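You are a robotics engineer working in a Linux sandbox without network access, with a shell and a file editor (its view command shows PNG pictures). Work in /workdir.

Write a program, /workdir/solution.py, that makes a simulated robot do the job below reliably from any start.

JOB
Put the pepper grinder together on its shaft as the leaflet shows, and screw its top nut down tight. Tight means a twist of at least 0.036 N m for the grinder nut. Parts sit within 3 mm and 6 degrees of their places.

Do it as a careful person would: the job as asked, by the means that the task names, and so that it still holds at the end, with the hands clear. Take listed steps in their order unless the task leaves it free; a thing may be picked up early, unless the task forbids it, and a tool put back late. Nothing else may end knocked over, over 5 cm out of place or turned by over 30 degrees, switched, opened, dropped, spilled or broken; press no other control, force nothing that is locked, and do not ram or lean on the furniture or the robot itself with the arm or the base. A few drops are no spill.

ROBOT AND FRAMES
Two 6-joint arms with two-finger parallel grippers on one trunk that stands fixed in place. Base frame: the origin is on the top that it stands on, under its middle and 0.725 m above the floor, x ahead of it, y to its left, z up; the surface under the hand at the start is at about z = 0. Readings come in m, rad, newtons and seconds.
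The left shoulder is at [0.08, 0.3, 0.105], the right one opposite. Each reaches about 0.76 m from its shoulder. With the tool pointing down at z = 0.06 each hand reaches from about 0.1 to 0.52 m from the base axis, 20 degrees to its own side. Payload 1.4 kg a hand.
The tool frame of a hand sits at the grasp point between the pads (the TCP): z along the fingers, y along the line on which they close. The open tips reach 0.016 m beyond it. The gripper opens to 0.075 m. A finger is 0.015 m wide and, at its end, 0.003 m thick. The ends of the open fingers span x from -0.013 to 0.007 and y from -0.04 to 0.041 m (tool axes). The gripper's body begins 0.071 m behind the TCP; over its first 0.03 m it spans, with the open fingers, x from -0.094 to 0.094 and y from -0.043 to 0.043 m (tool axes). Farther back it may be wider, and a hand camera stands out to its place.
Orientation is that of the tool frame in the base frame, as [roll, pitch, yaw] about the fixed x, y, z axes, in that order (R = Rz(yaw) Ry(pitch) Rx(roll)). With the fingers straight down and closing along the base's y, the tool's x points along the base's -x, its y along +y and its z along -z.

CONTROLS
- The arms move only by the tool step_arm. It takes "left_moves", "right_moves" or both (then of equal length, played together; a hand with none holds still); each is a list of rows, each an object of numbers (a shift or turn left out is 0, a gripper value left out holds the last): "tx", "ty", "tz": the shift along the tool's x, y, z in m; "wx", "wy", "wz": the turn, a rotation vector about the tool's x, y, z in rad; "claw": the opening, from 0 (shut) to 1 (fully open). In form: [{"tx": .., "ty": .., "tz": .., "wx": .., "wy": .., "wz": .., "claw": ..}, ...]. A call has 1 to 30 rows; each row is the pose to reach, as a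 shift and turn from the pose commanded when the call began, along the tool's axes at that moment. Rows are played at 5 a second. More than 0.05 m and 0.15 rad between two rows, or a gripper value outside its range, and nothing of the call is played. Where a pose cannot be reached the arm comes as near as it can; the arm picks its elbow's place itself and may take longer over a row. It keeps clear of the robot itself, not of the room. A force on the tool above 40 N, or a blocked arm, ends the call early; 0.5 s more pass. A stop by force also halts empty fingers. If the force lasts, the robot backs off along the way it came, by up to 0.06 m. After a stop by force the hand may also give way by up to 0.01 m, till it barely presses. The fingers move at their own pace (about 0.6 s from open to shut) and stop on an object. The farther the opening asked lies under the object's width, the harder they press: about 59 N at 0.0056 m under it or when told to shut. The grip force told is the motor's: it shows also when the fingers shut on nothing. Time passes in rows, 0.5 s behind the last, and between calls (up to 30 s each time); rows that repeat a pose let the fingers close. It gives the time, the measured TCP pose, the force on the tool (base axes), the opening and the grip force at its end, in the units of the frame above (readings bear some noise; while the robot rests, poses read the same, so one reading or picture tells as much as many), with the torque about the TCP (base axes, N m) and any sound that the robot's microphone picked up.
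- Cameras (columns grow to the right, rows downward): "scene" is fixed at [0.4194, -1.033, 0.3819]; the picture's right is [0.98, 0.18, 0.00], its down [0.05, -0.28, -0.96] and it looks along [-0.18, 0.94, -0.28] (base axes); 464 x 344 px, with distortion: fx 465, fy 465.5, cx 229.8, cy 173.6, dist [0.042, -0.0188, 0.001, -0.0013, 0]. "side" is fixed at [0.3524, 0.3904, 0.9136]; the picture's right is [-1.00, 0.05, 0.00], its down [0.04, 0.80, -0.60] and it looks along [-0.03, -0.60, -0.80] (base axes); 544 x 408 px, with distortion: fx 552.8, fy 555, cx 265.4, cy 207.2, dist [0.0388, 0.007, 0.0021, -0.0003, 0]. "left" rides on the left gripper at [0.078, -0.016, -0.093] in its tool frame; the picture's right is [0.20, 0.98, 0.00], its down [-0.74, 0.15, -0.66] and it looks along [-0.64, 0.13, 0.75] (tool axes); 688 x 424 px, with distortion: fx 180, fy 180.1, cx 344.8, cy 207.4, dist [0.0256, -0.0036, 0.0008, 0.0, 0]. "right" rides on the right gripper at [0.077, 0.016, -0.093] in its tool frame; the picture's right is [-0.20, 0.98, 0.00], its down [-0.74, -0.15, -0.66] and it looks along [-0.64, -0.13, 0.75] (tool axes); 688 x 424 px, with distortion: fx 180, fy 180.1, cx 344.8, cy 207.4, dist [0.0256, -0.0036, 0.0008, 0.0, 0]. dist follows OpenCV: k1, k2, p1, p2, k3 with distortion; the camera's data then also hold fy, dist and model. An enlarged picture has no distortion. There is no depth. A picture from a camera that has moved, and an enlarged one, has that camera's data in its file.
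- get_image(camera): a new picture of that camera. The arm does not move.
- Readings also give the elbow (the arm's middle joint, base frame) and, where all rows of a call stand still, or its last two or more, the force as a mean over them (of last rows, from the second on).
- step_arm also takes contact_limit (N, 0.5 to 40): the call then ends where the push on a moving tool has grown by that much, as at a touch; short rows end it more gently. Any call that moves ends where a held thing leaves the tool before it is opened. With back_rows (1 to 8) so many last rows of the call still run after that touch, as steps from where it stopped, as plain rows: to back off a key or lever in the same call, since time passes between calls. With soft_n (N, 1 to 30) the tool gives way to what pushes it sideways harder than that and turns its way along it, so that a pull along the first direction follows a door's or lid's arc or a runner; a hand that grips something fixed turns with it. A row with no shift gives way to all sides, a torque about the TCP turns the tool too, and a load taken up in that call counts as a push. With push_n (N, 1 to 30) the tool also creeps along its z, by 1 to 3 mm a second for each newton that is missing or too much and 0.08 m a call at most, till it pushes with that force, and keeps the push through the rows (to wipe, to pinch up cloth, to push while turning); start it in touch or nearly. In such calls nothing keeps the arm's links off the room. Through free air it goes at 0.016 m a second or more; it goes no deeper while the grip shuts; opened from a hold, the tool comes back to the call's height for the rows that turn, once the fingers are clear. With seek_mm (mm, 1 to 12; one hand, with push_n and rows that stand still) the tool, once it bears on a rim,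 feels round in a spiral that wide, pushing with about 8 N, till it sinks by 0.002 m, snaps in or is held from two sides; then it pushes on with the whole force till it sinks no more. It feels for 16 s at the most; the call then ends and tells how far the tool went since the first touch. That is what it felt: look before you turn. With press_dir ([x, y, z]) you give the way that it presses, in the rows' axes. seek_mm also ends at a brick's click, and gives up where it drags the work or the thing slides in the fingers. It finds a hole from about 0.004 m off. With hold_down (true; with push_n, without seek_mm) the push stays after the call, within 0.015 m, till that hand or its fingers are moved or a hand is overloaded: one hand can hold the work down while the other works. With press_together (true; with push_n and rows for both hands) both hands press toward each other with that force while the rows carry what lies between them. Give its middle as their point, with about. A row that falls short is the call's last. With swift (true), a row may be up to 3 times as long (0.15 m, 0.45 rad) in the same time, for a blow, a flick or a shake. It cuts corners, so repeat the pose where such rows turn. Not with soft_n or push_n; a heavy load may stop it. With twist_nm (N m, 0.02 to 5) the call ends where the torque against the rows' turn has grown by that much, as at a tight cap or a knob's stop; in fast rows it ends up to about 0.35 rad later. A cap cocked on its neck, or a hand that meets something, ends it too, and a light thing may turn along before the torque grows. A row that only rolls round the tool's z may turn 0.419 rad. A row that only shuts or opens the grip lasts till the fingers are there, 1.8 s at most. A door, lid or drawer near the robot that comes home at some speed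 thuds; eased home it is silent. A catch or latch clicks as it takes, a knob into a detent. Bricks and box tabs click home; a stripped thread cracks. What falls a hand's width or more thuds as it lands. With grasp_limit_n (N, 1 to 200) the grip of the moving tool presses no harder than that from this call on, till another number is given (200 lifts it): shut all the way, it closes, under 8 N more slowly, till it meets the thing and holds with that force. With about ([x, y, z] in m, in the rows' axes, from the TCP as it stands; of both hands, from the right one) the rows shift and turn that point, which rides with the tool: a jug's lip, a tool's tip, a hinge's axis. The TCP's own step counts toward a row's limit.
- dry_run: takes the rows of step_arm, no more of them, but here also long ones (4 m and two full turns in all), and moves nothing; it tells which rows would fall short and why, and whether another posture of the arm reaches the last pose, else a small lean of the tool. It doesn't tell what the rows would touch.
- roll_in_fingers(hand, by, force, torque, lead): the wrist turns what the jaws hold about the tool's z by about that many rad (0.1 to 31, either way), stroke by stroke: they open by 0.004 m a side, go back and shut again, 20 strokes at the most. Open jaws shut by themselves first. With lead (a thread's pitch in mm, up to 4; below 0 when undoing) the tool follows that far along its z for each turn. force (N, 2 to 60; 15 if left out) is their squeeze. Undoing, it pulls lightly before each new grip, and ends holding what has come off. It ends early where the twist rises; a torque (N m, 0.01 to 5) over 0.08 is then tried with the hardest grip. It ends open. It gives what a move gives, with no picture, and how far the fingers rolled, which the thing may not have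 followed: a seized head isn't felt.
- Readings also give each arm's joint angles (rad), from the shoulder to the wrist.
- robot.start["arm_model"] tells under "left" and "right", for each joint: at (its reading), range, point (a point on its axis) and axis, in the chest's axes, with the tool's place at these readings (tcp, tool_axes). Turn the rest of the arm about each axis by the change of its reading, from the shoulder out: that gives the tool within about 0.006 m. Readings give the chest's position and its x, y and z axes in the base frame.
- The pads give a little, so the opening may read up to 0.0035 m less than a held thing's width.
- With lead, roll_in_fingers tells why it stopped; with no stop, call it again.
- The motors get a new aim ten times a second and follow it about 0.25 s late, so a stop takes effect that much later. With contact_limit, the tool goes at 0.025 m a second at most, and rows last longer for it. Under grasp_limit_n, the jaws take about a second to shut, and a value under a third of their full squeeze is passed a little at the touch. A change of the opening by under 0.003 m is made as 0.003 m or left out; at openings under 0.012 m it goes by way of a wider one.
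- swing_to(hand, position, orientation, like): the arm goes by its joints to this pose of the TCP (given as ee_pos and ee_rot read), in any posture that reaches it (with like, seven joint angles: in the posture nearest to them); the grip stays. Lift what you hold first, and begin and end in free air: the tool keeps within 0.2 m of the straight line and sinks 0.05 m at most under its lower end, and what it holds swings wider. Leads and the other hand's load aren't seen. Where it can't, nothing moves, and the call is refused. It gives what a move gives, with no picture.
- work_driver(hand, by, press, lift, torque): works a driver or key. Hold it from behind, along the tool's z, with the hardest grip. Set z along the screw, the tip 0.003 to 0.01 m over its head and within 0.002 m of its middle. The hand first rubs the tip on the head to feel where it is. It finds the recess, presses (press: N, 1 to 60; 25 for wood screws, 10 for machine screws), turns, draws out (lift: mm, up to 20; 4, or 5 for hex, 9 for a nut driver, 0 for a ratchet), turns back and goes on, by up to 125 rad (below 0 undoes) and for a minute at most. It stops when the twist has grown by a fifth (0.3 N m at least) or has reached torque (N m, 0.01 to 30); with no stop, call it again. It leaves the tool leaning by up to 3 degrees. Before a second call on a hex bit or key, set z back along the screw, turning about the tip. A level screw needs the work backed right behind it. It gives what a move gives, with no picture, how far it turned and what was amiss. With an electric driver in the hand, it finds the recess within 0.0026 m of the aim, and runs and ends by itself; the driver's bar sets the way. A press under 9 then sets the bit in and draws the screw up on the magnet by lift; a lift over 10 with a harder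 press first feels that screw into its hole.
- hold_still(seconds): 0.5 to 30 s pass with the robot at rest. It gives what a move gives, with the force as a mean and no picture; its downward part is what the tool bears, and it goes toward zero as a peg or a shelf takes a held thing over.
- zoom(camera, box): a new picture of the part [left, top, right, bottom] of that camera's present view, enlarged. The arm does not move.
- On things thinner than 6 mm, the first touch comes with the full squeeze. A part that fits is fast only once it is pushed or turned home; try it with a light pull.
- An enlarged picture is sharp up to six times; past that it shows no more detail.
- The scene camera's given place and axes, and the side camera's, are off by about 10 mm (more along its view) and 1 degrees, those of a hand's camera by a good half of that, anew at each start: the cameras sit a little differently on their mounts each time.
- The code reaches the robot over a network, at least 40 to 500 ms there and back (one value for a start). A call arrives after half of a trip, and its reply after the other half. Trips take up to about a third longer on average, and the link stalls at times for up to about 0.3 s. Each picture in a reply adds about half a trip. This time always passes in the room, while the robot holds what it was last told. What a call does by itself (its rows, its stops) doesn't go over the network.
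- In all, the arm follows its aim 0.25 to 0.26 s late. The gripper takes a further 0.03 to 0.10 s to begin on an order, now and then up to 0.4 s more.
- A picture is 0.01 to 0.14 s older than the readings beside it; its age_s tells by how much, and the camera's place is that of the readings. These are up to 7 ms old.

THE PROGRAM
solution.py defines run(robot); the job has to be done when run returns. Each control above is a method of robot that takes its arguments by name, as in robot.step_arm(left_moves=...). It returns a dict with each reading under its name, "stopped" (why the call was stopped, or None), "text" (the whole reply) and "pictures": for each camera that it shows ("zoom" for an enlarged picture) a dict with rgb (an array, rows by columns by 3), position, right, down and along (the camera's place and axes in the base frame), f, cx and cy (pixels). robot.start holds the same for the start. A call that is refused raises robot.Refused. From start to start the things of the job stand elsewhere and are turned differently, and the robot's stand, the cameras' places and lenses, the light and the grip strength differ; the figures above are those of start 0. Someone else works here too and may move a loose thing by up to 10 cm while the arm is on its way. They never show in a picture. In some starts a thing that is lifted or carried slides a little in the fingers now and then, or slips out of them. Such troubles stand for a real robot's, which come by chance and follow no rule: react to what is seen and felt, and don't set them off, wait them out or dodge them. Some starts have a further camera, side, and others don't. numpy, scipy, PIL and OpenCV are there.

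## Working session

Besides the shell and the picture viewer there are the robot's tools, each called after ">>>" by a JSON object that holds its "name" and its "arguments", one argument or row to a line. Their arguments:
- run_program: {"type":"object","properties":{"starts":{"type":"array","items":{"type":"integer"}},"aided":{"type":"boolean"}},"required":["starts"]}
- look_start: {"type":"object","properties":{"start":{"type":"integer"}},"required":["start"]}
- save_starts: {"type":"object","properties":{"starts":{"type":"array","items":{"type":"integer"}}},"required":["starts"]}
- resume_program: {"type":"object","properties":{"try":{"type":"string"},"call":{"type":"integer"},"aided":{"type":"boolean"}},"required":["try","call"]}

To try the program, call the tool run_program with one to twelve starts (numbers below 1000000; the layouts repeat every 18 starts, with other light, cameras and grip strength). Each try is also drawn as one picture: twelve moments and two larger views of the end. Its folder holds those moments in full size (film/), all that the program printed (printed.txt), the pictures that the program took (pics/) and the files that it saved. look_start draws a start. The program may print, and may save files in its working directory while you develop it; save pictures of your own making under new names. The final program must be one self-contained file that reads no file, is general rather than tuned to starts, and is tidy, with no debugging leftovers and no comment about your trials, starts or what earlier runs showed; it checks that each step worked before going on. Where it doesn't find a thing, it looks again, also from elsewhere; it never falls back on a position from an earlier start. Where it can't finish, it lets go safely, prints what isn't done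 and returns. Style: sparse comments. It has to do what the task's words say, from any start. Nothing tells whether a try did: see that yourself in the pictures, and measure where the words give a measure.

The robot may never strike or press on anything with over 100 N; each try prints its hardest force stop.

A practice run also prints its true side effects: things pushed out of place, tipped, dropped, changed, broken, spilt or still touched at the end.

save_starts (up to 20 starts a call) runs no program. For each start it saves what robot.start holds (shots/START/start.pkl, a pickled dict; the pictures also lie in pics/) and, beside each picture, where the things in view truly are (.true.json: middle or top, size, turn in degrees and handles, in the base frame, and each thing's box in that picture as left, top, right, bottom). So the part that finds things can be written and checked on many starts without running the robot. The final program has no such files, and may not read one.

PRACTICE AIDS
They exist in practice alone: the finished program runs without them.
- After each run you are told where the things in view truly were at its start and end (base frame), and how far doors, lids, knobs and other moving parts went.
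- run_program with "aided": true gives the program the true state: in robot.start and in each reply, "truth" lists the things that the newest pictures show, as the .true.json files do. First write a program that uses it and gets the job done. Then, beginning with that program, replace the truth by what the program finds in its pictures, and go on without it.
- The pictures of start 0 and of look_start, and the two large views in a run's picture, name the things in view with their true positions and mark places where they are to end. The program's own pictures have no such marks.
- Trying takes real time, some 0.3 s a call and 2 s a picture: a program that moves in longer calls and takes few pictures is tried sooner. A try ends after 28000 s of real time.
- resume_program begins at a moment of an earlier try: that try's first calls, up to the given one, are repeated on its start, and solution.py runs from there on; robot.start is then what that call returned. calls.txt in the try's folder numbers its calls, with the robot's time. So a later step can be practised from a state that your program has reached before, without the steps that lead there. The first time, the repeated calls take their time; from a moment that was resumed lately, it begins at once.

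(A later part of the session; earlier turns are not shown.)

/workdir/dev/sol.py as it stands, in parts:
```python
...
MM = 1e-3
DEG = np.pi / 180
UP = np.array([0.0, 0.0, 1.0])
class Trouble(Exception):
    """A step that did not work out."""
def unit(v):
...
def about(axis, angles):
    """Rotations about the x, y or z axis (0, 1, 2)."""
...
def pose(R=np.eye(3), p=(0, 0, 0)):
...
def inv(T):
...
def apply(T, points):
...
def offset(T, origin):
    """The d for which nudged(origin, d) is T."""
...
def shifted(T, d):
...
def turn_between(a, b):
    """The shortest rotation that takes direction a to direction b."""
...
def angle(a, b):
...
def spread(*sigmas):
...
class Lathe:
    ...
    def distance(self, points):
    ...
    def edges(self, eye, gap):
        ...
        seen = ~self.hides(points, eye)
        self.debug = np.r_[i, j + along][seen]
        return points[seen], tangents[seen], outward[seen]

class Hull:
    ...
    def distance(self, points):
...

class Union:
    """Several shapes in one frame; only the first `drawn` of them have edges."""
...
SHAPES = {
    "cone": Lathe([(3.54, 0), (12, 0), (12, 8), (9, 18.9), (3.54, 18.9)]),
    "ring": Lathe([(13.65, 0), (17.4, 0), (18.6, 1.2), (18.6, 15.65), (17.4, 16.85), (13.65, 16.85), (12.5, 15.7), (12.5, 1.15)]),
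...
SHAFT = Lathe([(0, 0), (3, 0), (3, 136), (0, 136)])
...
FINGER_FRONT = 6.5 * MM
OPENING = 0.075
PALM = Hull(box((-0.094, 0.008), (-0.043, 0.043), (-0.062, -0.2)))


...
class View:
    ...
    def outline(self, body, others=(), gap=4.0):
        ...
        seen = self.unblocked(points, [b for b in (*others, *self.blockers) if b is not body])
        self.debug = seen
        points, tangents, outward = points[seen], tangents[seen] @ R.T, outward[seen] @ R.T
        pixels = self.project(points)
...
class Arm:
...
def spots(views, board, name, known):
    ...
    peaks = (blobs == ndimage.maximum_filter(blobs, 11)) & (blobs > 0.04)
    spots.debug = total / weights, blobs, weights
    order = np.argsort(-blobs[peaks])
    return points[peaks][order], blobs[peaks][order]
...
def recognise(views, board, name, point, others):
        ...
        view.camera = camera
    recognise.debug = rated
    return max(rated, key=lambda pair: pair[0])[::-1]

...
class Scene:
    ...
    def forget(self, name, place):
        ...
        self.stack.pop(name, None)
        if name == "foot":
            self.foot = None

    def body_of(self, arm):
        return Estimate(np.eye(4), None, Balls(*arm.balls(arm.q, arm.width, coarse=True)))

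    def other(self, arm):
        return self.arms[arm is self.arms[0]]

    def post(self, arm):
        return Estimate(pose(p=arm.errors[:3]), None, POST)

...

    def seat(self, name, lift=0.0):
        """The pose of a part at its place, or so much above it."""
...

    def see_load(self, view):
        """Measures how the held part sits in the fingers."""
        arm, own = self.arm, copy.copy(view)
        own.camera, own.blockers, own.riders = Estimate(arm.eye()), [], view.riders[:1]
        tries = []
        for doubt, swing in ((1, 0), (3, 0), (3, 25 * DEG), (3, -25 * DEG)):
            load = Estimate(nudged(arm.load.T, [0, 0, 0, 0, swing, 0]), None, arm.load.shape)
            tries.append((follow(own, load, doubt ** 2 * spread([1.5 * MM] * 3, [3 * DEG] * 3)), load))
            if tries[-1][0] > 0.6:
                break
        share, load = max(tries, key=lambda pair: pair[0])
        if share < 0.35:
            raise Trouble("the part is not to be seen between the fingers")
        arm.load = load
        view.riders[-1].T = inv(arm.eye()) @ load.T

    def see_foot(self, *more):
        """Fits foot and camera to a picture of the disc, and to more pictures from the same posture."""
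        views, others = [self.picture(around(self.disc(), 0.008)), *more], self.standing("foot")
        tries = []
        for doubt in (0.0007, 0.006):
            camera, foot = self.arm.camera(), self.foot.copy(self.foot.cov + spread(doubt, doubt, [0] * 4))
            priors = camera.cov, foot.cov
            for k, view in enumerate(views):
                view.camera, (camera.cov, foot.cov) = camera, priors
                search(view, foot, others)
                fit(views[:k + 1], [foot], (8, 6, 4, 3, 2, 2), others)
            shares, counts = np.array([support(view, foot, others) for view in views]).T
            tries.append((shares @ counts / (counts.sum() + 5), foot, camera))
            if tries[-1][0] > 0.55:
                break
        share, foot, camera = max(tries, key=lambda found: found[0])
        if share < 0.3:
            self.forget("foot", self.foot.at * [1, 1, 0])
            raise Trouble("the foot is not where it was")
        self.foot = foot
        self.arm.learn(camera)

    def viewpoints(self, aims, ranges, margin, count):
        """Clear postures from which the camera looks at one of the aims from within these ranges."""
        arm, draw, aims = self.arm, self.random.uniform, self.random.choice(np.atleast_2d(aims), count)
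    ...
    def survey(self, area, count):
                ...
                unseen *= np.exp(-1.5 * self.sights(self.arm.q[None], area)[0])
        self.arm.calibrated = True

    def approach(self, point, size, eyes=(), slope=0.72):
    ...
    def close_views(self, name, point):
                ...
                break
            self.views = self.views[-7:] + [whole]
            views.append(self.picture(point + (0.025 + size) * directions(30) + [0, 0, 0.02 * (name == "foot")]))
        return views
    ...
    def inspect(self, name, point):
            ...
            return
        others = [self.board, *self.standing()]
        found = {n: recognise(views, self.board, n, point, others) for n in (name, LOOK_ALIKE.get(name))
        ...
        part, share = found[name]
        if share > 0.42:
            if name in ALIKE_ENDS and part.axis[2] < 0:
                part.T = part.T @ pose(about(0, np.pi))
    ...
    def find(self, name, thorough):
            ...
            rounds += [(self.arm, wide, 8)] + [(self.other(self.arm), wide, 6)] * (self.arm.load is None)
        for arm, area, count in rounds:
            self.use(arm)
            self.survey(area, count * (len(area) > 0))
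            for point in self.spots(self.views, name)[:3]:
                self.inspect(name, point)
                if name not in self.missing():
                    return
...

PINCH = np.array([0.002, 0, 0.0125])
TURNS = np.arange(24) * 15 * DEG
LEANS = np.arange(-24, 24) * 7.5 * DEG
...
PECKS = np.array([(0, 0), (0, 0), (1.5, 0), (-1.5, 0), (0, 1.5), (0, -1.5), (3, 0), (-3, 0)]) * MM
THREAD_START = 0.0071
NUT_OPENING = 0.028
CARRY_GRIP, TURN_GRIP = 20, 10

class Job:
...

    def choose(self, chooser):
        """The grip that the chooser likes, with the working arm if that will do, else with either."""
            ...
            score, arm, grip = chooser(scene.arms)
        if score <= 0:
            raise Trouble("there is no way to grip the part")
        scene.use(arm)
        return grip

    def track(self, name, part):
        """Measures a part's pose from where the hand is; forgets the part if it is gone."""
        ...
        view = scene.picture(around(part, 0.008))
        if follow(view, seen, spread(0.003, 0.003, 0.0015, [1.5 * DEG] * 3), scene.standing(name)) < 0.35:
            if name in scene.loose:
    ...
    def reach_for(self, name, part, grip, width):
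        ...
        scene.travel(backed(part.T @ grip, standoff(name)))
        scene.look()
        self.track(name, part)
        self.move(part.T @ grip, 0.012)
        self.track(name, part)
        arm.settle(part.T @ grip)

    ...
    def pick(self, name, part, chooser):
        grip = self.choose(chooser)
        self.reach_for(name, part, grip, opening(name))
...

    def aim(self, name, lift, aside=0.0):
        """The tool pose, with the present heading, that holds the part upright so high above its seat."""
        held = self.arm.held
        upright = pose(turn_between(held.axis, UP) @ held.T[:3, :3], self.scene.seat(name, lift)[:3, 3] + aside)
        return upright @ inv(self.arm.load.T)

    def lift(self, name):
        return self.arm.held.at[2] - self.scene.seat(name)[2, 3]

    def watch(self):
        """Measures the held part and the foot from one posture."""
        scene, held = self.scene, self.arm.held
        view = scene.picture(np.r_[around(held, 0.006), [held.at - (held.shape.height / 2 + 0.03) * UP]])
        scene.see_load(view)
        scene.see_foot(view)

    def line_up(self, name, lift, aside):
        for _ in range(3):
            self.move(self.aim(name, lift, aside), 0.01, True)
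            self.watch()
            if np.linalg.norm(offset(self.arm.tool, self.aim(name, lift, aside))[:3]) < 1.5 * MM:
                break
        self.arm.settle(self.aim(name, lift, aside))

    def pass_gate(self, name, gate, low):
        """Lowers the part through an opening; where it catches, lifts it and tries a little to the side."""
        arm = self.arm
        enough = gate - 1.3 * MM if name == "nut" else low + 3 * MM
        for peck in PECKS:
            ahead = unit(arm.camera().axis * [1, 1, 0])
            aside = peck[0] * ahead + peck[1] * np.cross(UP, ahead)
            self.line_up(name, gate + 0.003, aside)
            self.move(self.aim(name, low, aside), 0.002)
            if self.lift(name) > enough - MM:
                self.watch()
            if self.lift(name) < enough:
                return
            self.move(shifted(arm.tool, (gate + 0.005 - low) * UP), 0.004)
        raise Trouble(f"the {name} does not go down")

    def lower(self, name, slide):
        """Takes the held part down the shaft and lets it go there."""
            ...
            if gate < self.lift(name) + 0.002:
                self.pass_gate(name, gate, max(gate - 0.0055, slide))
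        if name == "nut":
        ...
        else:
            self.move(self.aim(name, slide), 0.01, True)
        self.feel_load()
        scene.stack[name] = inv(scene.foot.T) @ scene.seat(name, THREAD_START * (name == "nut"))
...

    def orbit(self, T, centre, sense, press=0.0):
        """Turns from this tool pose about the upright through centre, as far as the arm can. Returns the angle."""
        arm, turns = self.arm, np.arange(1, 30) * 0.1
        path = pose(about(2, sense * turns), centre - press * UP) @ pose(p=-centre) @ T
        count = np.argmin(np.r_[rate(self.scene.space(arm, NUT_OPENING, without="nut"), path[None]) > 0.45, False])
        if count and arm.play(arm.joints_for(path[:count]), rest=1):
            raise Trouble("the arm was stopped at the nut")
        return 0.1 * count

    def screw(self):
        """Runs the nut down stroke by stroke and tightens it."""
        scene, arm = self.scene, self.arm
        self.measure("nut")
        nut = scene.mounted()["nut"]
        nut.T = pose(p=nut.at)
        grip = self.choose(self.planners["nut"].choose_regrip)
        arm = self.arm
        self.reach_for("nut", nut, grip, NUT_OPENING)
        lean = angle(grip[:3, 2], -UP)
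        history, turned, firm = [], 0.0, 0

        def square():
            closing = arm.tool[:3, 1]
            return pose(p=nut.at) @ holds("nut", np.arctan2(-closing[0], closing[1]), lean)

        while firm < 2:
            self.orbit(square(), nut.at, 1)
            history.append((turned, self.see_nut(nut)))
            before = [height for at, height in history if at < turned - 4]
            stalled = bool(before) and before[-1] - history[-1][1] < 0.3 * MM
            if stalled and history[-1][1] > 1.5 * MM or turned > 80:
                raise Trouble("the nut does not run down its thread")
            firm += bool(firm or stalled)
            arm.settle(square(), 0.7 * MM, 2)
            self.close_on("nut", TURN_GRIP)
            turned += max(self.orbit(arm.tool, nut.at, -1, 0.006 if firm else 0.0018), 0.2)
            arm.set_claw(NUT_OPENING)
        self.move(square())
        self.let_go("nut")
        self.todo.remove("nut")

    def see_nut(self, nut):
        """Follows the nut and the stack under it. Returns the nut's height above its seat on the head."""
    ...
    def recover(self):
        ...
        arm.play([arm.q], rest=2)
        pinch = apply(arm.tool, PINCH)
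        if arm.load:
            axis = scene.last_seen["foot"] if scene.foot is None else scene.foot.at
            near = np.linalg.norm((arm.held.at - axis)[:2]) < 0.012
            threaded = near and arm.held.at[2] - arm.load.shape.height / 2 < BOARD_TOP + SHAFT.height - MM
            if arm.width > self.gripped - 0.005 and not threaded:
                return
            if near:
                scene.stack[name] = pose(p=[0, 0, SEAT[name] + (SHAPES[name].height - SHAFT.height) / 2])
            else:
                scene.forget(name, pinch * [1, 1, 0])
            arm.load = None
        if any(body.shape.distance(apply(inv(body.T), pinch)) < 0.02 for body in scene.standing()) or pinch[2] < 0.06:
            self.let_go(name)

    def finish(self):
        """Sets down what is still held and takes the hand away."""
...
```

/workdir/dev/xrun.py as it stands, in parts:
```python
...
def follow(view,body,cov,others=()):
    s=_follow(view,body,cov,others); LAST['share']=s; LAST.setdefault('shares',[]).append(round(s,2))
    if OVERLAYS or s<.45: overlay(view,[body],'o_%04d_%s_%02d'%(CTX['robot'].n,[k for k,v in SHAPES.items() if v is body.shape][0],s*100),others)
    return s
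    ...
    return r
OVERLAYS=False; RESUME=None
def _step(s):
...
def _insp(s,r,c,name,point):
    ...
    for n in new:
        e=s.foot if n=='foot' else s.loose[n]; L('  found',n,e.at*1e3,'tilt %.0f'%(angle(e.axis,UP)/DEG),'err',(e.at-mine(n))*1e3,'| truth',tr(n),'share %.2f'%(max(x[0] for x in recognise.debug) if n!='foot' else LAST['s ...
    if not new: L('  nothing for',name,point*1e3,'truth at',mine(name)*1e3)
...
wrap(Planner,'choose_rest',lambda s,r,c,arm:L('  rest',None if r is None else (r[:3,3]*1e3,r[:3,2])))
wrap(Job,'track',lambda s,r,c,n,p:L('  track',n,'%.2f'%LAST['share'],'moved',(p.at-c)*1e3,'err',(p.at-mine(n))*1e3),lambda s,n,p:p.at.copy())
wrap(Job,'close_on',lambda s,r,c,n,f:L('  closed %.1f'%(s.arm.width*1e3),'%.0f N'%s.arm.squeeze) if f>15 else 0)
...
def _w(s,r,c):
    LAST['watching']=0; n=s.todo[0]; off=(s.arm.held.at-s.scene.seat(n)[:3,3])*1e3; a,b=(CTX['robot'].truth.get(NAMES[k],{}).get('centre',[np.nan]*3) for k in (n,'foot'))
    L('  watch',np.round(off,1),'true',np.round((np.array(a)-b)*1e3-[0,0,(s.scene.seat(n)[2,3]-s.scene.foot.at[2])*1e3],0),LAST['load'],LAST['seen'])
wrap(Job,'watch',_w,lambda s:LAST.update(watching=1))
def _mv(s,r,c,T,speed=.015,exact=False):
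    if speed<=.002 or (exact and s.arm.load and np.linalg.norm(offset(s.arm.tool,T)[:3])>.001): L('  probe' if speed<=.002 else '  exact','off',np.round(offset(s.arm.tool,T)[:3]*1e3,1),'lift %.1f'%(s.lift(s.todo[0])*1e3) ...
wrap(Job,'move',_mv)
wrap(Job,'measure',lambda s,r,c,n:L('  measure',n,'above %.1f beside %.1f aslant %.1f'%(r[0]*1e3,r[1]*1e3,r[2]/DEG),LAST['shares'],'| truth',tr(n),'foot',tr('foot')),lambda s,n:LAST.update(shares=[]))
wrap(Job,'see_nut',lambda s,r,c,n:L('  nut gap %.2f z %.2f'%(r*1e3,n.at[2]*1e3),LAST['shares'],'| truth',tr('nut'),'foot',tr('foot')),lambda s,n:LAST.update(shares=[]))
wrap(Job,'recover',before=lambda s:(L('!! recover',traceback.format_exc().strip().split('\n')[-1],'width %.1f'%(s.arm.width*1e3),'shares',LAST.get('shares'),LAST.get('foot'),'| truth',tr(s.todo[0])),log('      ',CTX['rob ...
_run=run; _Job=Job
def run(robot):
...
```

View /workdir/dev/m.png

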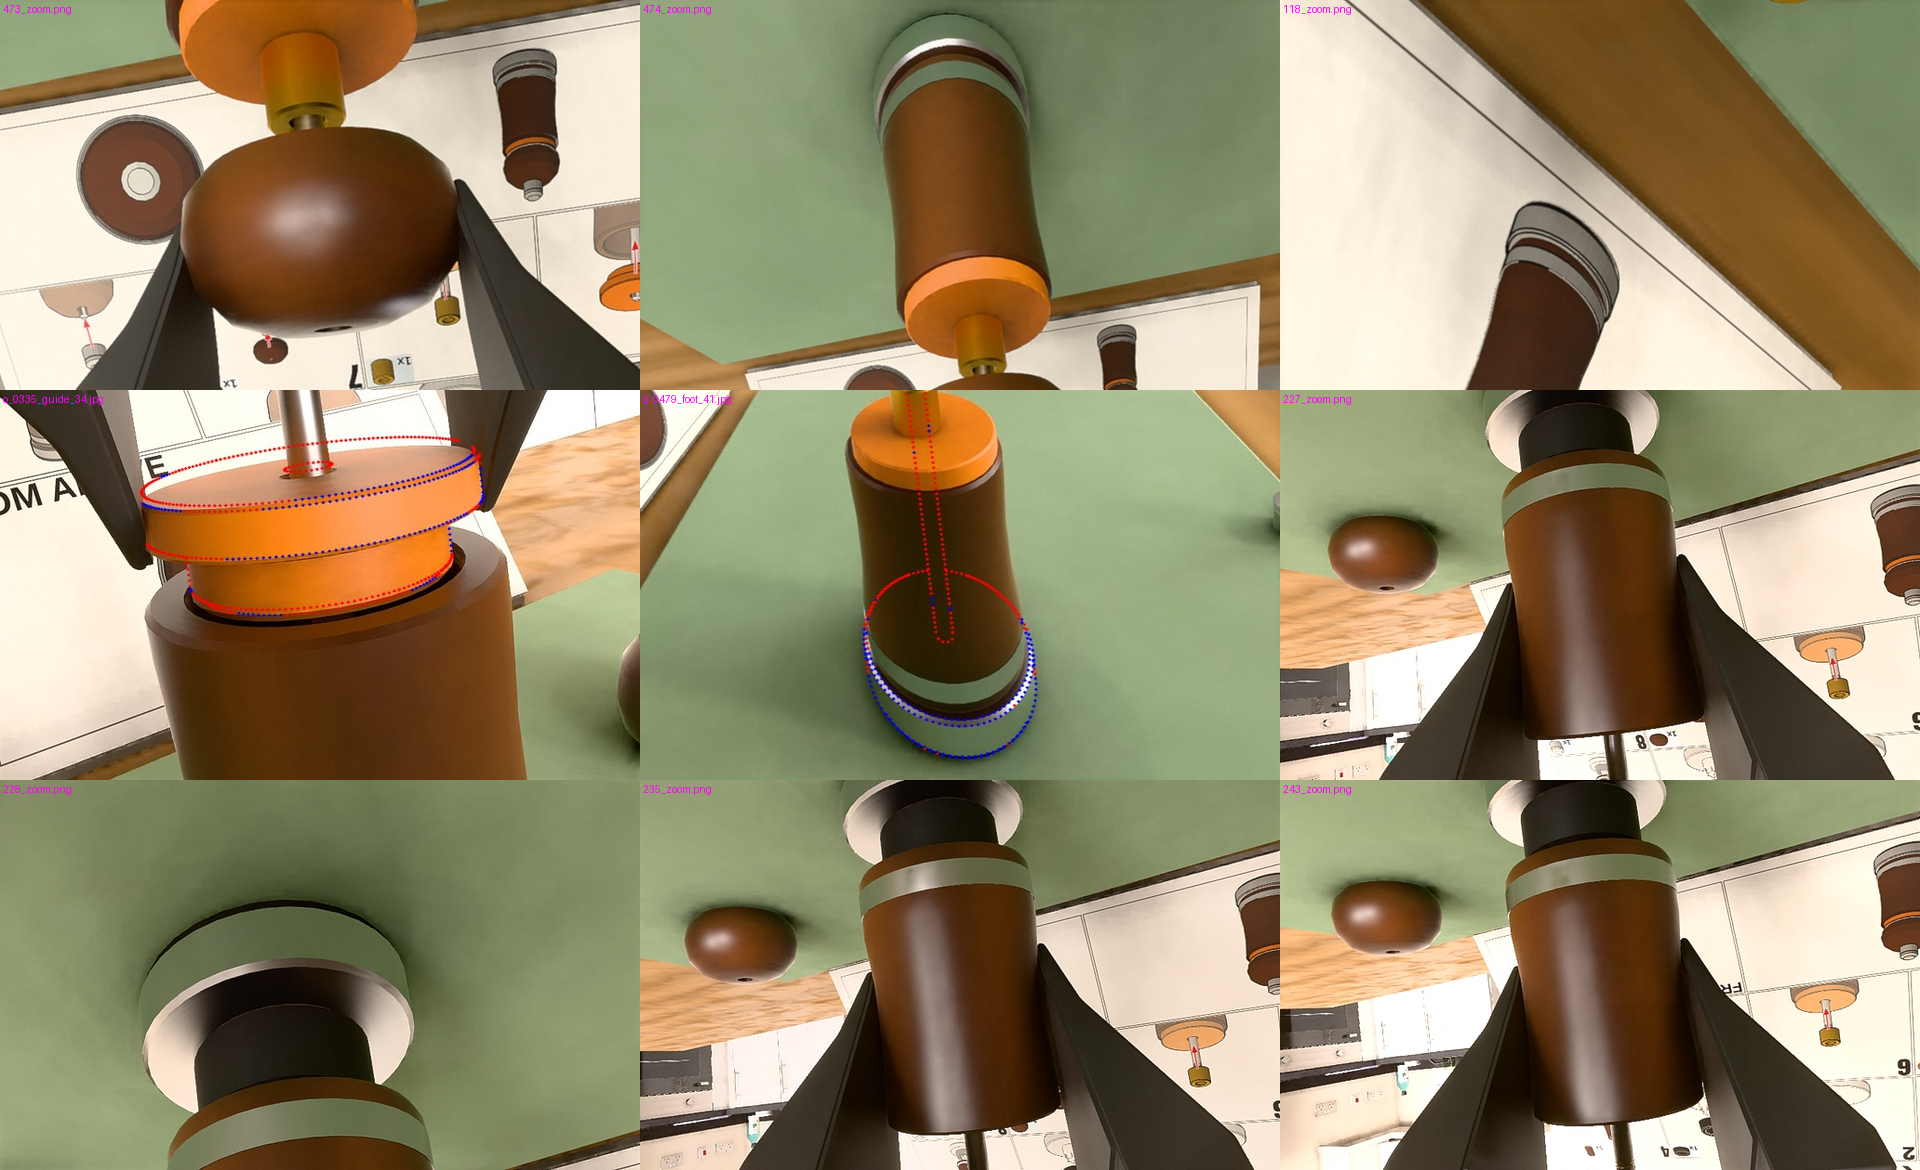

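```bash
cd /workdir
cat > dev/sub.py <<'EOF'
def sub(path, old, new):
    path='/workdir/dev/'+path if path.startswith('x') else '/workdir/dev/src/'+path
    s=open(path).read(); assert s.count(old)==1, (path, s.count(old), old)
    open(path,'w').write(s.replace(old,new))
def between(path, a, b, new):
    path='/workdir/dev/'+path if path.startswith('x') else '/workdir/dev/src/'+path
    s=open(path).read(); i=s.index(a); j=s.index(b,i) if b else len(s)
    open(path,'w').write(s[:i]+new+s[j:])
EOF
cd dev && python - <<'EOF'
from sub import *
sub('b_shapes.py','class Union:','''class Placed:
    """A shape at the pose T."""

    def __init__(self, shape, T):
        self.shape, self.T, self.back = shape, T, inv(T)

    def hides(self, points, eye):
        return self.shape.hides(apply(self.back, points), apply(self.back, eye))

    def edges(self, eye, gap):
        points, tangents, outward = self.shape.edges(apply(self.back, eye), gap)
        return apply(self.T, points), tangents @ self.back[:3, :3], outward @ self.back[:3, :3]


class Union:''')
sub('b_shapes.py',"        self.debug = np.r_[i, j + along][seen]\n","")
sub('d_vision.py',"        self.debug = seen\n","")
sub('g1_find.py',"    spots.debug = total / weights, blobs, weights\n","")
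sub('g1_find.py',"    recognise.debug = rated\n","")

sub('g_scene.py','''    def seat(self, name''','''    def assembly(self, T, cov):
        return Estimate(T, cov, Union([SHAPES["foot"]] + [Placed(SHAPES[name], P) for name, P in self.stack.items()]))

    def seat(self, name''')
between('g_scene.py','    def see_load(self','    def viewpoints(self','''    def see_load(self, view):
        """Measures how the held part sits in the fingers, where it may have slid or swung."""
        arm, rider = self.arm, view.riders.pop()
        tries, pinch = [], view.camera.T @ inv(arm.eye()) @ pose(p=PINCH)
        for doubt, swing in ((1, 0), (1, 6), (1, -6), (3, 0), (3, 14), (3, -14), (3, 30), (3, -30)):
            held = Estimate(pinch @ pose(about(1, swing * DEG)) @ pose(p=-PINCH) @ arm.load.T, None, arm.load.shape)
            tries.append((follow(view, held, doubt ** 2 * spread([1.5 * MM] * 3, [3 * DEG] * 3), self.standing()), held))
            if tries[-1][0] > 0.6:
                break
        share, held = max(tries, key=lambda pair: pair[0])
        if share < 0.35:
            raise Trouble("the part is not to be seen between the fingers")
        rider.T = inv(view.camera.T) @ held.T
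        arm.load.T = arm.eye() @ rider.T
        view.riders.append(rider)

    def see_foot(self, *more):
        """Fits foot and camera to a picture of the disc and to more from the same posture. False if it is gone."""
        views, tries = [self.picture(around(self.disc(), 0.008)), *more], []
        others, loose = self.standing("foot"), list(self.loose.values())
        self.arm.cov[BASE, BASE] += spread([0.3 * MM, 0.3 * MM, MM], [0.05 * DEG] * 3)
        for doubt in (0.0007, 0.006):
            camera, cov = self.arm.camera(), self.foot.cov + spread(doubt, doubt, [0] * 4)
            whole, prior = self.assembly(self.foot.T, cov), camera.cov
            for view in views:
                view.camera = camera
            search(views[0], whole, loose)
            fit(views[:1], [whole], (6, 4), loose)
            foot, camera.cov = Estimate(whole.T, cov, self.foot.shape), prior
            others = loose + [Estimate(foot.T @ T, None, SHAPES[name]) for name, T in self.stack.items()]
            fit(views, [foot], (8, 6, 4, 3, 2, 2), others)
            shares, counts = np.array([support(view, foot, others) for view in views]).T
            tries.append((shares @ counts / (counts.sum() + 5), foot, camera))
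            if tries[-1][0] > 0.55:
                break
        share, foot, camera = max(tries, key=lambda found: found[0])
        if share > 0.35:
            self.foot = foot
            self.arm.learn(camera)
        return share > 0.35

''')
sub('g_scene.py',"            self.views = self.views[-7:] + [whole]\n","")
between('g_scene.py','        if name == "foot":\n            foot = Estimate','        others = [self.board','''        if name == "foot":
            tries = []
            for first in views:
                foot = self.assembly(pose(p=[*point[:2], BOARD_TOP + SHAFT.height / 2]), None)
                follow(first, foot, spread(0.012, 0.012, [0] * 4), self.standing())
                tries.append((min(follow(view, foot, spread(0.003, 0.003, [0] * 4), self.standing()) for view in views), foot))
            share, foot = max(tries, key=lambda pair: pair[0])
            if share > 0.35:
                self.foot = Estimate(foot.T, spread(0.002, 0.002, [0] * 4), SHAPES[name])
            return
''')
sub('g_scene.py',"        if share > 0.42:\n","        if share > 0.42 and LEAFLET.distance(apply(inv(self.leaflet.T), part.at)) > 0.003:\n")
sub('g_scene.py','''        for arm, area, count in rounds:
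            self.use(arm)
            self.survey(area, count * (len(area) > 0))
            for point in self.spots(self.views, name)[:3]:
                self.inspect(name, point)
''','''        tried = []
        for arm, area, count in rounds:
            if count and not len(area):
                continue
            self.use(arm)
            self.survey(area, count)
            places = self.spots(self.views, name)[:6]
            fresh = [p for p in places if sum(np.linalg.norm(p - old) < 0.012 for old in tried) < 1 + (count > 5)]
            for point in fresh[:4]:
                tried.append(point)
                self.inspect(name, point)
''')
sub('g_scene.py','''        self.arm.calibrated = True
''','''        self.arm.calibrated |= count > 0
''')
sub('h_plan.py','PINCH = np.array([0.002, 0, 0.0125])\n','')
sub('c_parts.py','OPENING = 0.075\n','OPENING = 0.075\nPINCH = np.array([0.002, 0, 0.0125])\n')

p='i_job.py'
between(p,'PECKS = ','THREAD_START','PECKS = np.array([(0, 0), (0, 0), (-1.2, 0), (1.2, 0), (0, 0), (0, 1.2), (0, -1.2), (-2.4, 0), (2.4, 0)]) * MM\n')
sub(p,'CARRY_GRIP, TURN_GRIP = 20, 10','CARRY_GRIP, TURN_GRIP = 35, 10')
sub(p,'''        if score <= 0:
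            raise Trouble("there is no way to grip the part")''','''        if score <= 0:
            if name in scene.loose:
                scene.forget(name, scene.loose[name].at)
            raise Trouble(f"there is no way to grip the {name}")''')
sub(p,'def choose(self, chooser):','def choose(self, name, chooser):')
sub(p,'grip = self.choose(chooser)','grip = self.choose(name, chooser)')
sub(p,'def track(self, name, part):','def track(self, name, part, doubt):')
sub(p,'spread(0.003, 0.003, 0.0015, [1.5 * DEG] * 3)','spread(doubt, doubt, doubt / 2, [1.5 * DEG] * 3)')
sub(p,'''        self.track(name, part)
        self.move(part.T @ grip, 0.012)
        self.track(name, part)''','''        self.track(name, part, 0.003)
        self.move(part.T @ grip, 0.012)
        self.track(name, part, 0.0015)''')
between(p,'    def aim(self','    def lower(self','''    def aim(self, name, lift, aside=0.0):
        """The tool pose, with the present heading, that holds the part's underside so high above its seat."""
        held, under = self.arm.held, -SHAPES[name].height / 2 * UP
        R = held.T[:3, :3]
        if angle(held.axis, UP) > DEG:
            R = turn_between(held.axis, UP) @ R
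        return pose(R, apply(self.scene.seat(name, lift), under) + aside - R @ under) @ inv(self.arm.load.T)

    def steer(self, name, lift, aside=0.0):
        for k in range(6):
            T = self.aim(name, lift, aside)
            if np.abs(offset(T, self.arm.tool) / ([0.4 * MM, 0.4 * MM, 0.8 * MM] + [DEG] * 3)).max() < 1:
                break
            self.move(T, 0.01)

    def lift(self, name):
        return self.arm.held.at[2] - self.scene.seat(name)[2, 3]

    def watch(self):
        """Measures the held part and the foot from one posture."""
        scene, held = self.scene, self.arm.held
        view = scene.picture(np.r_[around(held, 0.006), [held.at - (held.shape.height / 2 + 0.03) * UP]])
        scene.see_load(view)
        if not scene.see_foot(view):
            scene.forget("foot", scene.foot.at * [1, 1, 0])
            raise Trouble("the foot is not where it was")

    def line_up(self, name, lift, aside):
        for _ in range(3):
            self.steer(name, lift, aside)
            self.watch()
            if np.linalg.norm(offset(self.arm.tool, self.aim(name, lift, aside))[:3]) < 1.5 * MM:
                break
        self.steer(name, lift, aside)

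    def pass_gate(self, name, gate, slide):
        """Lowers the part through an opening; where it catches, lifts it and tries a little to the side."""
        arm, low = self.arm, max(gate - 0.0045, slide)
        enough = gate - 1.4 * MM if name == "nut" else low + 2 * MM
        for peck in PECKS[:3 if (name, gate) == ("guide", GATES[name][1:] and GATES[name][1]) else None]:
            ahead = unit(arm.camera().axis * [1, 1, 0])
            aside = peck[0] * ahead + peck[1] * np.cross(UP, ahead)
            self.line_up(name, gate + 0.002, aside)
            self.move(self.aim(name, low, aside), 0.002)
            if self.lift(name) > enough - 0.8 * MM:
                self.watch()
            if self.lift(name) < enough:
                return
            self.move(shifted(arm.tool, (gate + 0.004 - low) * UP), 0.004)
        raise Trouble(f"the {name} does not go down")

''')
sub(p,'''PECKS[:3 if (name, gate) == ("guide", GATES[name][1:] and GATES[name][1]) else None]''','''PECKS[:3 if name == "guide" and gate < GATES[name][0] else None]''')
sub(p,"self.pass_gate(name, gate, max(gate - 0.0055, slide))","self.pass_gate(name, gate, slide)")
sub(p,"            self.move(self.aim(name, slide), 0.01, True)\n","            self.move(self.aim(name, slide), 0.01)\n            self.steer(name, slide)\n")
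sub(p,'''            scene.look()
            scene.see_foot()
''','''            scene.look()
            if not scene.see_foot():
                scene.forget("foot", scene.foot.at * [1, 1, 0])
                raise Trouble("the foot is not where it was")
''')
between(p,'    def orbit(self','    def see_nut(self','''    def orbit(self, T, centre, sense, press=0.0):
        """Turns from this tool pose about the upright through centre, as far as the arm can. Returns the angle."""
        arm, turns = self.arm, np.arange(1, 30) * 0.1
        path = pose(about(2, sense * turns), centre - press * UP) @ pose(p=-centre) @ T
        score = rate(self.scene.space(arm, NUT_OPENING, without="nut"), path[None])
        good = np.flatnonzero(score[:np.argmin(np.r_[score > 0.05, False])] > 0.4)
        count = good[-1] + 1 if len(good) else 0
        if count and arm.play(arm.joints_for(path[:count]), rest=1):
            raise Trouble("the arm was stopped at the nut")
        return 0.1 * count

    def screw(self):
        """Runs the nut down stroke by stroke and tightens it."""
        scene = self.scene
        self.measure("nut")
        nut = scene.mounted()["nut"]
        nut.T = pose(p=nut.at)
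        grip = self.choose("nut", self.planners["nut"].choose_regrip)
        arm, lean = self.arm, angle(grip[:3, 2], -UP)
        self.reach_for("nut", nut, grip, NUT_OPENING)
        history, turned, firm = [], 0.0, 0

        def square():
            closing = arm.tool[:3, 1]
            return pose(p=nut.at) @ holds("nut", np.arctan2(-closing[0], closing[1]), lean)

        while firm < 2:
            self.orbit(square(), nut.at, 1)
            history.append((turned, self.see_nut(nut)))
            before = [height for at, height in history if at < turned - 6]
            stalled = bool(before) and before[-1] - history[-1][1] < 0.4 * MM
            if stalled and history[-1][1] > 1.5 * MM or turned > 80:
                raise Trouble("the nut does not run down its thread")
            firm += bool(firm or stalled)
            arm.settle(square(), 0.7 * MM, 2)
            self.close_on("nut", TURN_GRIP)
            stroke = self.orbit(arm.tool, nut.at, -1, 0.006 if firm else 0.0018)
            arm.set_claw(NUT_OPENING)
            if stroke < 0.3:
                raise Trouble("the arm has no room to turn the nut")
            turned += stroke
        self.move(square())
        self.let_go("nut")
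        self.todo.remove("nut")

''')
between(p,'        pinch = apply(arm.tool, PINCH)\n','    def finish(self','''        pinch = apply(arm.tool, PINCH)
        axis = scene.last_seen.get("foot", np.zeros(3)) if scene.foot is None else scene.foot.at
        at_shaft = np.linalg.norm((pinch - axis)[:2]) < 0.02
        if arm.load:
            threaded = at_shaft and arm.held.at[2] - arm.load.shape.height / 2 < BOARD_TOP + SHAFT.height - MM
            if arm.width > self.gripped - 0.005 and not threaded:
                return
            if at_shaft:
                scene.stack[name] = pose(p=[0, 0, SEAT[name] + (SHAPES[name].height - SHAFT.height) / 2])
            else:
                scene.forget(name, pinch * [1, 1, 0])
        if arm.load or at_shaft or pinch[2] < 0.065:
            self.let_go(name)

''')

sub('xrun.py',"max(x[0] for x in recognise.debug) if n!='foot' else LAST['share']","LAST['rec'][n] if n!='foot' else LAST['share']")
sub('xrun.py',"OVERLAYS=False; RESUME=None","""_recognise=recognise
def recognise(v,b,n,*a):
    r=_recognise(v,b,n,*a); LAST.setdefault('rec',{})[n]=r[1]; return r
def event(kind,**k):
    r=CTX['robot']; dump_job(CTX['job'],'ev_%04d.pkl'%r.n); r.keep.setdefault('events',[]).append(dict(kind=kind,call=r.n,**k))
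def close_event():
    r=CTX['robot']; r.keep['events'][-1]['truth']=dict(r.truth)
OVERLAYS=False; RESUME=None""")
sub('xrun.py',"    if OVERLAYS or s<.45: overlay(view,[body],'o_%04d_%s_%02d'%(CTX['robot'].n,[k for k,v in SHAPES.items() if v is body.shape][0],s*100),others)","    if OVERLAYS or .25<s<.45: overlay(view,[body],'o_%04d_%s_%02d'%(CTX['robot'].n,([k for k,v in SHAPES.items() if v is body.shape]+['stack'])[0],s*100),others)")
sub('xrun.py',"""wrap(Job,'track',lambda s,r,c,n,p:L('  track',n,'%.2f'%LAST['share'],'moved',(p.at-c)*1e3,'err',(p.at-mine(n))*1e3),lambda s,n,p:p.at.copy())""",
"""wrap(Job,'track',lambda s,r,c,n,p,d:(close_event(),L('  track',n,'%.2f'%LAST['share'],'moved',np.round((p.at-c)*1e3,1),'err',np.round((p.at-mine(n))*1e3,1))),lambda s,n,p,d:(event('track',name=n,T=p.T,doubt=d),p.at.copy())[1])""")
sub('xrun.py',"    LAST['watching']=0; n=s.todo[0];","    close_event(); LAST['watching']=0; n=s.todo[0];")
sub('xrun.py',"LAST['load'],LAST['seen'])","'tilt',np.round(s.arm.held.axis[:2]/DEG,1),CTX['robot'].truth.get(NAMES[n],{}).get('tilt'),LAST['load'],LAST['seen'])")
sub('xrun.py',"wrap(Job,'watch',_w,lambda s:LAST.update(watching=1))","wrap(Job,'watch',_w,lambda s:(event('watch'),LAST.update(watching=1)))")
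sub('xrun.py',"lambda s,r,c,n:L('  measure'","lambda s,r,c,n:close_event() or L('  measure'")
sub('xrun.py',"'foot',tr('foot')),lambda s,n:LAST.update(shares=[]))\nwrap(Job,'see_nut'","'foot',tr('foot')),lambda s,n:(event('measure',name=n),LAST.update(shares=[])))\nwrap(Job,'see_nut'")
sub('xrun.py',"'lift %.1f'%(s.lift(s.todo[0])*1e3),","np.round(offset(s.arm.tool,T)[3:]/DEG,1),'lift %.1f'%(s.lift(s.todo[0])*1e3),")
sub('xrun.py',"CTX['robot'].lastmove[:400].replace('\\n',' | ')","' | '.join(l for l in CTX['robot'].lastmove.split('\\n') if not l.startswith(s.scene.other(s.arm).side) and not l.startswith('chest'))[:500]")
EOF
cd .. && bash dev/build.sh dev/xjob.py dev/xrun.py && cd /tmp && python -c "
import sys; sys.path.insert(0,'/workdir'); import solution; print('ok')"; python -m pyflakes /workdir/dev/sol.py 2>&1 | head
```

```text
ok
python3.13: No module named pyflakes
```

>>> {"name": "run_program", "arguments": {
  "starts": [0,2,4,5,10,11],
  "aided": true
}}

```text
start 0: the program ran to its end; ended at 1426 s after 1013 calls; force stops 0; side effects: none; picture: runs/019_start0/film.png
truly, at the start (base frame, m): grinding cone middle [0.371, -0.392, 0.022], turned 109.0 degrees; grinding ring middle [0.518, -0.272, 0.021], turned 83.0 degrees; grinder barrel middle [0.255, -0.075, 0.05], turned 110.0 degrees; shaft guide middle [0.356, -0.278, 0.02], turned -123.0 degrees; drive collar middle [0.374, -0.042, 0.02], turned -102.0 degrees; grinder head middle [0.438, -0.18, 0.028], turned -60.0 degrees; grinder nut middle [0.281, -0.32, 0.021], turned -179.0 degrees; grinder foot middle [0.332, -0.163, 0.08], turned -45.0 degrees; grinder board middle [0.325, -0.17, 0.006], turned -45.0 degrees; utility room door lever middle [0.416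, 0.549, 0.296], turned to -0.0 degrees (shut 0.0, open 40.0); grinder leaflet middle [0.537, 0.018, 0.133], turned -47.0 degrees
truly, at the end (base frame, m): grinding cone middle [0.259, -0.143, 0.036], turned -161.0 degrees; grinding ring middle [0.26, -0.143, 0.035], turned 138.0 degrees; grinder barrel middle [0.26, -0.143, 0.063], turned -162.0 degrees; shaft guide middle [0.259, -0.143, 0.1], turned -13.0 degrees; drive collar middle [0.259, -0.144, 0.116], turned -12.0 degrees; grinder head middle [0.259, -0.143, 0.123], turned -18.0 degrees; grinder nut middle [0.259, -0.144, 0.147], turned -108.0 degrees; utility room door lever middle [0.416, 0.549, 0.296], turned to -0.0 degrees (shut 0.0, open 40.0); grinder leaflet middle [0.537, 0.018, 0.133], turned -47.0 degrees
truly, parts that move: utility room door lever turns from 0 (shut) to 40 (open) degrees: -0 at the start, -0 to -0 on the way, -0 at the end
Setback: the arm has no room to turn the nut
Setback: the arm has no room to turn the nut
Setback: the arm has no room to turn the nut
Setback: the arm has no room to turn the nut
Setback: the arm has no room to turn the nut
Setback: the arm has no room to turn the nut
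Setback: the arm has no room to turn the nut
Setback: the arm has no room to turn the nut
Setback: the arm has no room to turn the nut
Setback: the arm has no room to turn the nut
Not done: nut

start 2: the program ran to its end; ended at 1079 s after 771 calls; force stops 0; side effects: none; picture: runs/019_start2/film.png
truly, at the start (base frame, m): grinding cone middle [0.233, -0.217, 0.022], turned 108.0 degrees; grinding ring middle [0.492, -0.173, 0.021], turned -78.0 degrees; grinder barrel middle [0.183, 0.03, 0.05], turned -124.0 degrees; shaft guide middle [0.418, -0.377, 0.008], turned -71.0 degrees; drive collar middle [0.221, -0.076, 0.02], turned -131.0 degrees; grinder head middle [0.385, -0.103, 0.028], turned -176.0 degrees; grinder nut middle [0.293, -0.364, 0.009], turned -93.0 degrees; grinder foot middle [0.297, -0.127, 0.08], turned -45.0 degrees; grinder board middle [0.29, -0.134, 0.006], turned -45.0 degrees; grinder leaflet middle [0.511, 0.039, 0.133], turned -48.0 degrees
truly, at the end (base frame, m): grinding cone middle [0.3, -0.121, 0.036], turned 132.0 degrees; grinding ring middle [0.301, -0.12, 0.035], turned -79.0 degrees; grinder barrel middle [0.3, -0.12, 0.063], turned -155.0 degrees; shaft guide middle [0.3, -0.12, 0.1], turned -45.0 degrees; drive collar middle [0.299, -0.121, 0.116], turned -117.0 degrees; grinder head middle [0.299, -0.12, 0.123], turned 104.0 degrees; grinder nut middle [0.299, -0.121, 0.147], turned -76.0 degrees; grinder leaflet middle [0.511, 0.039, 0.133], turned -48.0 degrees; grinder foot middle [0.299, -0.121, 0.08], turned -41.0 degrees
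truly, parts that move: utility room door lever turns from 0 (shut) to 40 (open) degrees: -0 at the start, -0 to -0 on the way, -0 at the end
Setback: the arm has no room to turn the nut
Setback: the arm has no room to turn the nut
Setback: the arm has no room to turn the nut
Setback: the arm has no room to turn the nut
Setback: the arm has no room to turn the nut
Setback: the arm has no room to turn the nut
Setback: the arm has no room to turn the nut
Setback: the arm has no room to turn the nut
Setback: the arm has no room to turn the nut
Setback: the arm has no room to turn the nut
Not done: nut

start 4: the program ran to its end; ended at 1199 s after 809 calls; force stops 0; side effects: none; picture: runs/019_start4/film.png
truly, at the start (base frame, m): grinding cone middle [0.409, -0.371, 0.022], turned -13.0 degrees; grinding ring middle [0.505, -0.165, 0.021], turned -121.0 degrees; grinder barrel middle [0.221, -0.025, 0.05], turned -172.0 degrees; shaft guide middle [0.361, -0.302, 0.02], turned -5.0 degrees; drive collar middle [0.429, -0.059, 0.02], turned -79.0 degrees; grinder head middle [0.33, -0.049, 0.028], turned 18.0 degrees; grinder nut middle [0.336, -0.175, 0.021], turned -136.0 degrees; grinder foot middle [0.368, -0.127, 0.08], turned -45.0 degrees; grinder board middle [0.361, -0.134, 0.006], turned -45.0 degrees; grinder leaflet middle [0.565, 0.048, 0.133], turned -46.0 degrees
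truly, at the end (base frame, m): grinding cone middle [0.37, -0.124, 0.036], turned 9.0 degrees; grinding ring middle [0.37, -0.124, 0.035], turned -128.0 degrees; grinder barrel middle [0.371, -0.124, 0.064], turned 171.0 degrees; shaft guide middle [0.37, -0.124, 0.1], turned -69.0 degrees; drive collar middle [0.37, -0.123, 0.116], turned -69.0 degrees; grinder head middle [0.37, -0.124, 0.123], turned 20.0 degrees; grinder nut middle [0.369, -0.124, 0.147], turned -132.0 degrees; grinder leaflet middle [0.565, 0.048, 0.133], turned -46.0 degrees; grinder foot middle [0.369, -0.124, 0.08], turned -53.0 degrees; grinder board middle [0.361, -0.134, 0.006], turned -45.0 degrees
truly, parts that move: utility room door lever turns from 0 (shut) to 40 (open) degrees: -0 at the start, -0 to -0 on the way, -0 at the end
Setback: the part is not to be seen between the fingers
Setback: the guide is not where it was
Setback: the arm has no room to turn the nut
Setback: the arm has no room to turn the nut
Setback: the arm has no room to turn the nut
Setback: the arm has no room to turn the nut
Setback: the arm has no room to turn the nut
Setback: the arm has no room to turn the nut
Setback: the arm has no room to turn the nut
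Setback: the arm has no room to turn the nut
Setback: the arm has no room to turn the nut
Setback: the arm has no room to turn the nut
Not done: nut

start 5: the program ran to its end; ended at 1782 s after 1131 calls; force stops 0; side effects: none; picture: runs/019_start5/film.png
truly, at the start (base frame, m): grinding cone middle [0.416, -0.368, 0.022], turned -98.0 degrees; grinding ring middle [0.576, -0.216, 0.021], turned 165.0 degrees; grinder barrel middle [0.325, -0.004, 0.05], turned 27.0 degrees; shaft guide middle [0.325, -0.339, 0.02], turned -69.0 degrees; drive collar middle [0.251, -0.131, 0.02], turned -169.0 degrees; grinder head middle [0.378, -0.066, 0.028], turned -8.0 degrees; grinder nut middle [0.289, -0.265, 0.021], turned 160.0 degrees; grinder foot middle [0.368, -0.198, 0.08], turned -45.0 degrees; grinder board middle [0.361, -0.205, 0.006], turned -45.0 degrees; grinder leaflet middle [0.562, -0.004, 0.133], turned -45.0 degrees
truly, at the end (base frame, m): grinding cone middle [0.357, -0.191, 0.036], turned -66.0 degrees; grinding ring middle [0.357, -0.19, 0.035], turned -157.0 degrees; grinder barrel middle [0.357, -0.189, 0.063], turned 141.0 degrees; shaft guide middle [0.357, -0.191, 0.1], turned -39.0 degrees; drive collar middle [0.357, -0.191, 0.116], turned -135.0 degrees; grinder head middle [0.358, -0.19, 0.123], turned 24.0 degrees; grinder nut middle [0.358, -0.19, 0.147], turned -116.0 degrees; grinder foot middle [0.358, -0.19, 0.08], turned -12.0 degrees; grinder board middle [0.361, -0.205, 0.006], turned -45.0 degrees
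truly, parts that move: utility room door lever turns from 0 (shut) to 40 (open) degrees: -0 at the start, -0 to -0 on the way, -0 at the end; utility room door turns from 0 (shut) to 100 (open) degrees: 88 at the start, 88 to 88 on the way, 88 at the end
Setback: the arm was stopped on its way
Setback: there is no way to grip the barrel
Setback: there is no way to grip the barrel
Setback: the arm has no room to turn the nut
Setback: the arm has no room to turn the nut
Setback: the arm has no room to turn the nut
Setback: the arm has no room to turn the nut
Setback: the arm has no room to turn the nut
Setback: the arm has no room to turn the nut
Setback: the arm has no room to turn the nut
Setback: the arm has no room to turn the nut
Setback: the arm has no room to turn the nut
Setback: the arm has no room to turn the nut
Not done: nut

start 10: the program ran to its end; ended at 1065 s after 852 calls; force stops 0; side effects: none; picture: runs/019_start10/film.png
truly, at the start (base frame, m): grinding cone middle [0.336, -0.298, 0.022], turned 163.0 degrees; grinding ring middle [0.473, -0.2, 0.021], turned -115.0 degrees; grinder barrel middle [0.332, -0.182, 0.05], turned -10.0 degrees; shaft guide middle [0.429, -0.374, 0.02], turned 138.0 degrees; drive collar middle [0.349, -0.017, 0.02], turned 139.0 degrees; grinder head middle [0.585, -0.228, 0.028], turned 150.0 degrees; grinder nut middle [0.165, -0.175, 0.021], turned 65.0 degrees; grinder foot middle [0.403, -0.233, 0.08], turned -45.0 degrees; grinder board middle [0.396, -0.24, 0.006], turned -45.0 degrees; utility room door lever middle [0.487, 0.479, 0.296], turned to -0.0 degrees (shut 0.0, open 40.0); grinder leaflet middle [0.589, -0.029, 0.133], turned -45.0 degrees
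truly, at the end (base frame, m): grinding cone middle [0.399, -0.223, 0.036], turned -156.0 degrees; grinding ring middle [0.398, -0.223, 0.035], turned -7.0 degrees; grinder barrel middle [0.397, -0.223, 0.063], turned 0.0 degrees; shaft guide middle [0.399, -0.223, 0.1], turned 150.0 degrees; drive collar middle [0.399, -0.222, 0.116], turned 153.0 degrees; grinder head middle [0.399, -0.223, 0.123], turned 166.0 degrees; grinder nut middle [0.399, -0.223, 0.147], turned 116.0 degrees; utility room door lever middle [0.487, 0.479, 0.296], turned to -0.0 degrees (shut 0.0, open 40.0); grinder leaflet middle [0.589, -0.029, 0.133], turned -45.0 degrees
truly, parts that move: utility room door lever turns from 0 (shut) to 40 (open) degrees: -0 at the start, -0 to -0 on the way, -0 at the end
Setback: the arm has no room to turn the nut
Setback: the arm has no room to turn the nut
Setback: the arm has no room to turn the nut
Setback: the arm has no room to turn the nut
Setback: the arm has no room to turn the nut
Setback: the arm has no room to turn the nut
Setback: the arm has no room to turn the nut
Setback: the arm has no room to turn the nut
Setback: the arm has no room to turn the nut
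Setback: the arm has no room to turn the nut
Not done: nut

start 11: the program ran to its end; ended at 1208 s after 1010 calls; force stops 1, the hardest at 138 N; side effects: none; picture: runs/019_start11/film.png
truly, at the start (base frame, m): grinding cone middle [0.229, -0.028, 0.022], turned 169.0 degrees; grinding ring middle [0.393, -0.249, 0.021], turned 42.0 degrees; grinder barrel middle [0.431, 0.088, 0.05], turned 115.0 degrees; shaft guide middle [0.263, -0.319, 0.008], turned 142.0 degrees; drive collar middle [0.431, -0.061, 0.02], turned -97.0 degrees; grinder head middle [0.296, 0.026, 0.028], turned -14.0 degrees; grinder nut middle [0.24, 0.031, 0.021], turned -51.0 degrees; grinder foot middle [0.32, -0.05, 0.08], turned -90.0 degrees; grinder board middle [0.31, -0.05, 0.006], turned -90.0 degrees; grinder leaflet middle [0.591, -0.012, 0.133], turned -93.0 degrees
truly, at the end (base frame, m): grinding cone middle [0.317, -0.047, 0.036], turned 35.0 degrees; grinding ring middle [0.317, -0.048, 0.035], turned -68.0 degrees; grinder barrel middle [0.317, -0.047, 0.063], turned 41.0 degrees; shaft guide middle [0.317, -0.047, 0.1], turned 77.0 degrees; drive collar middle [0.317, -0.047, 0.116], turned 128.0 degrees; grinder head middle [0.317, -0.047, 0.123], turned -86.0 degrees; grinder nut middle [0.317, -0.047, 0.147], turned -108.0 degrees; grinder leaflet middle [0.591, -0.012, 0.133], turned -93.0 degrees; grinder foot middle [0.317, -0.047, 0.08], turned 136.0 degrees; grinder board middle [0.31, -0.05, 0.006], turned -90.0 degrees
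Setback: the arm was stopped
Setback: the foot is not where it was
Setback: the arm has no room to turn the nut
Setback: the arm has no room to turn the nut
Setback: the arm has no room to turn the nut
Setback: the arm has no room to turn the nut
Setback: the arm has no room to turn the nut
Setback: the arm has no room to turn the nut
Setback: the arm has no room to turn the nut
Setback: the arm has no room to turn the nut
Setback: the arm has no room to turn the nut
Setback: the arm has no room to turn the nut
Not done: nut
```

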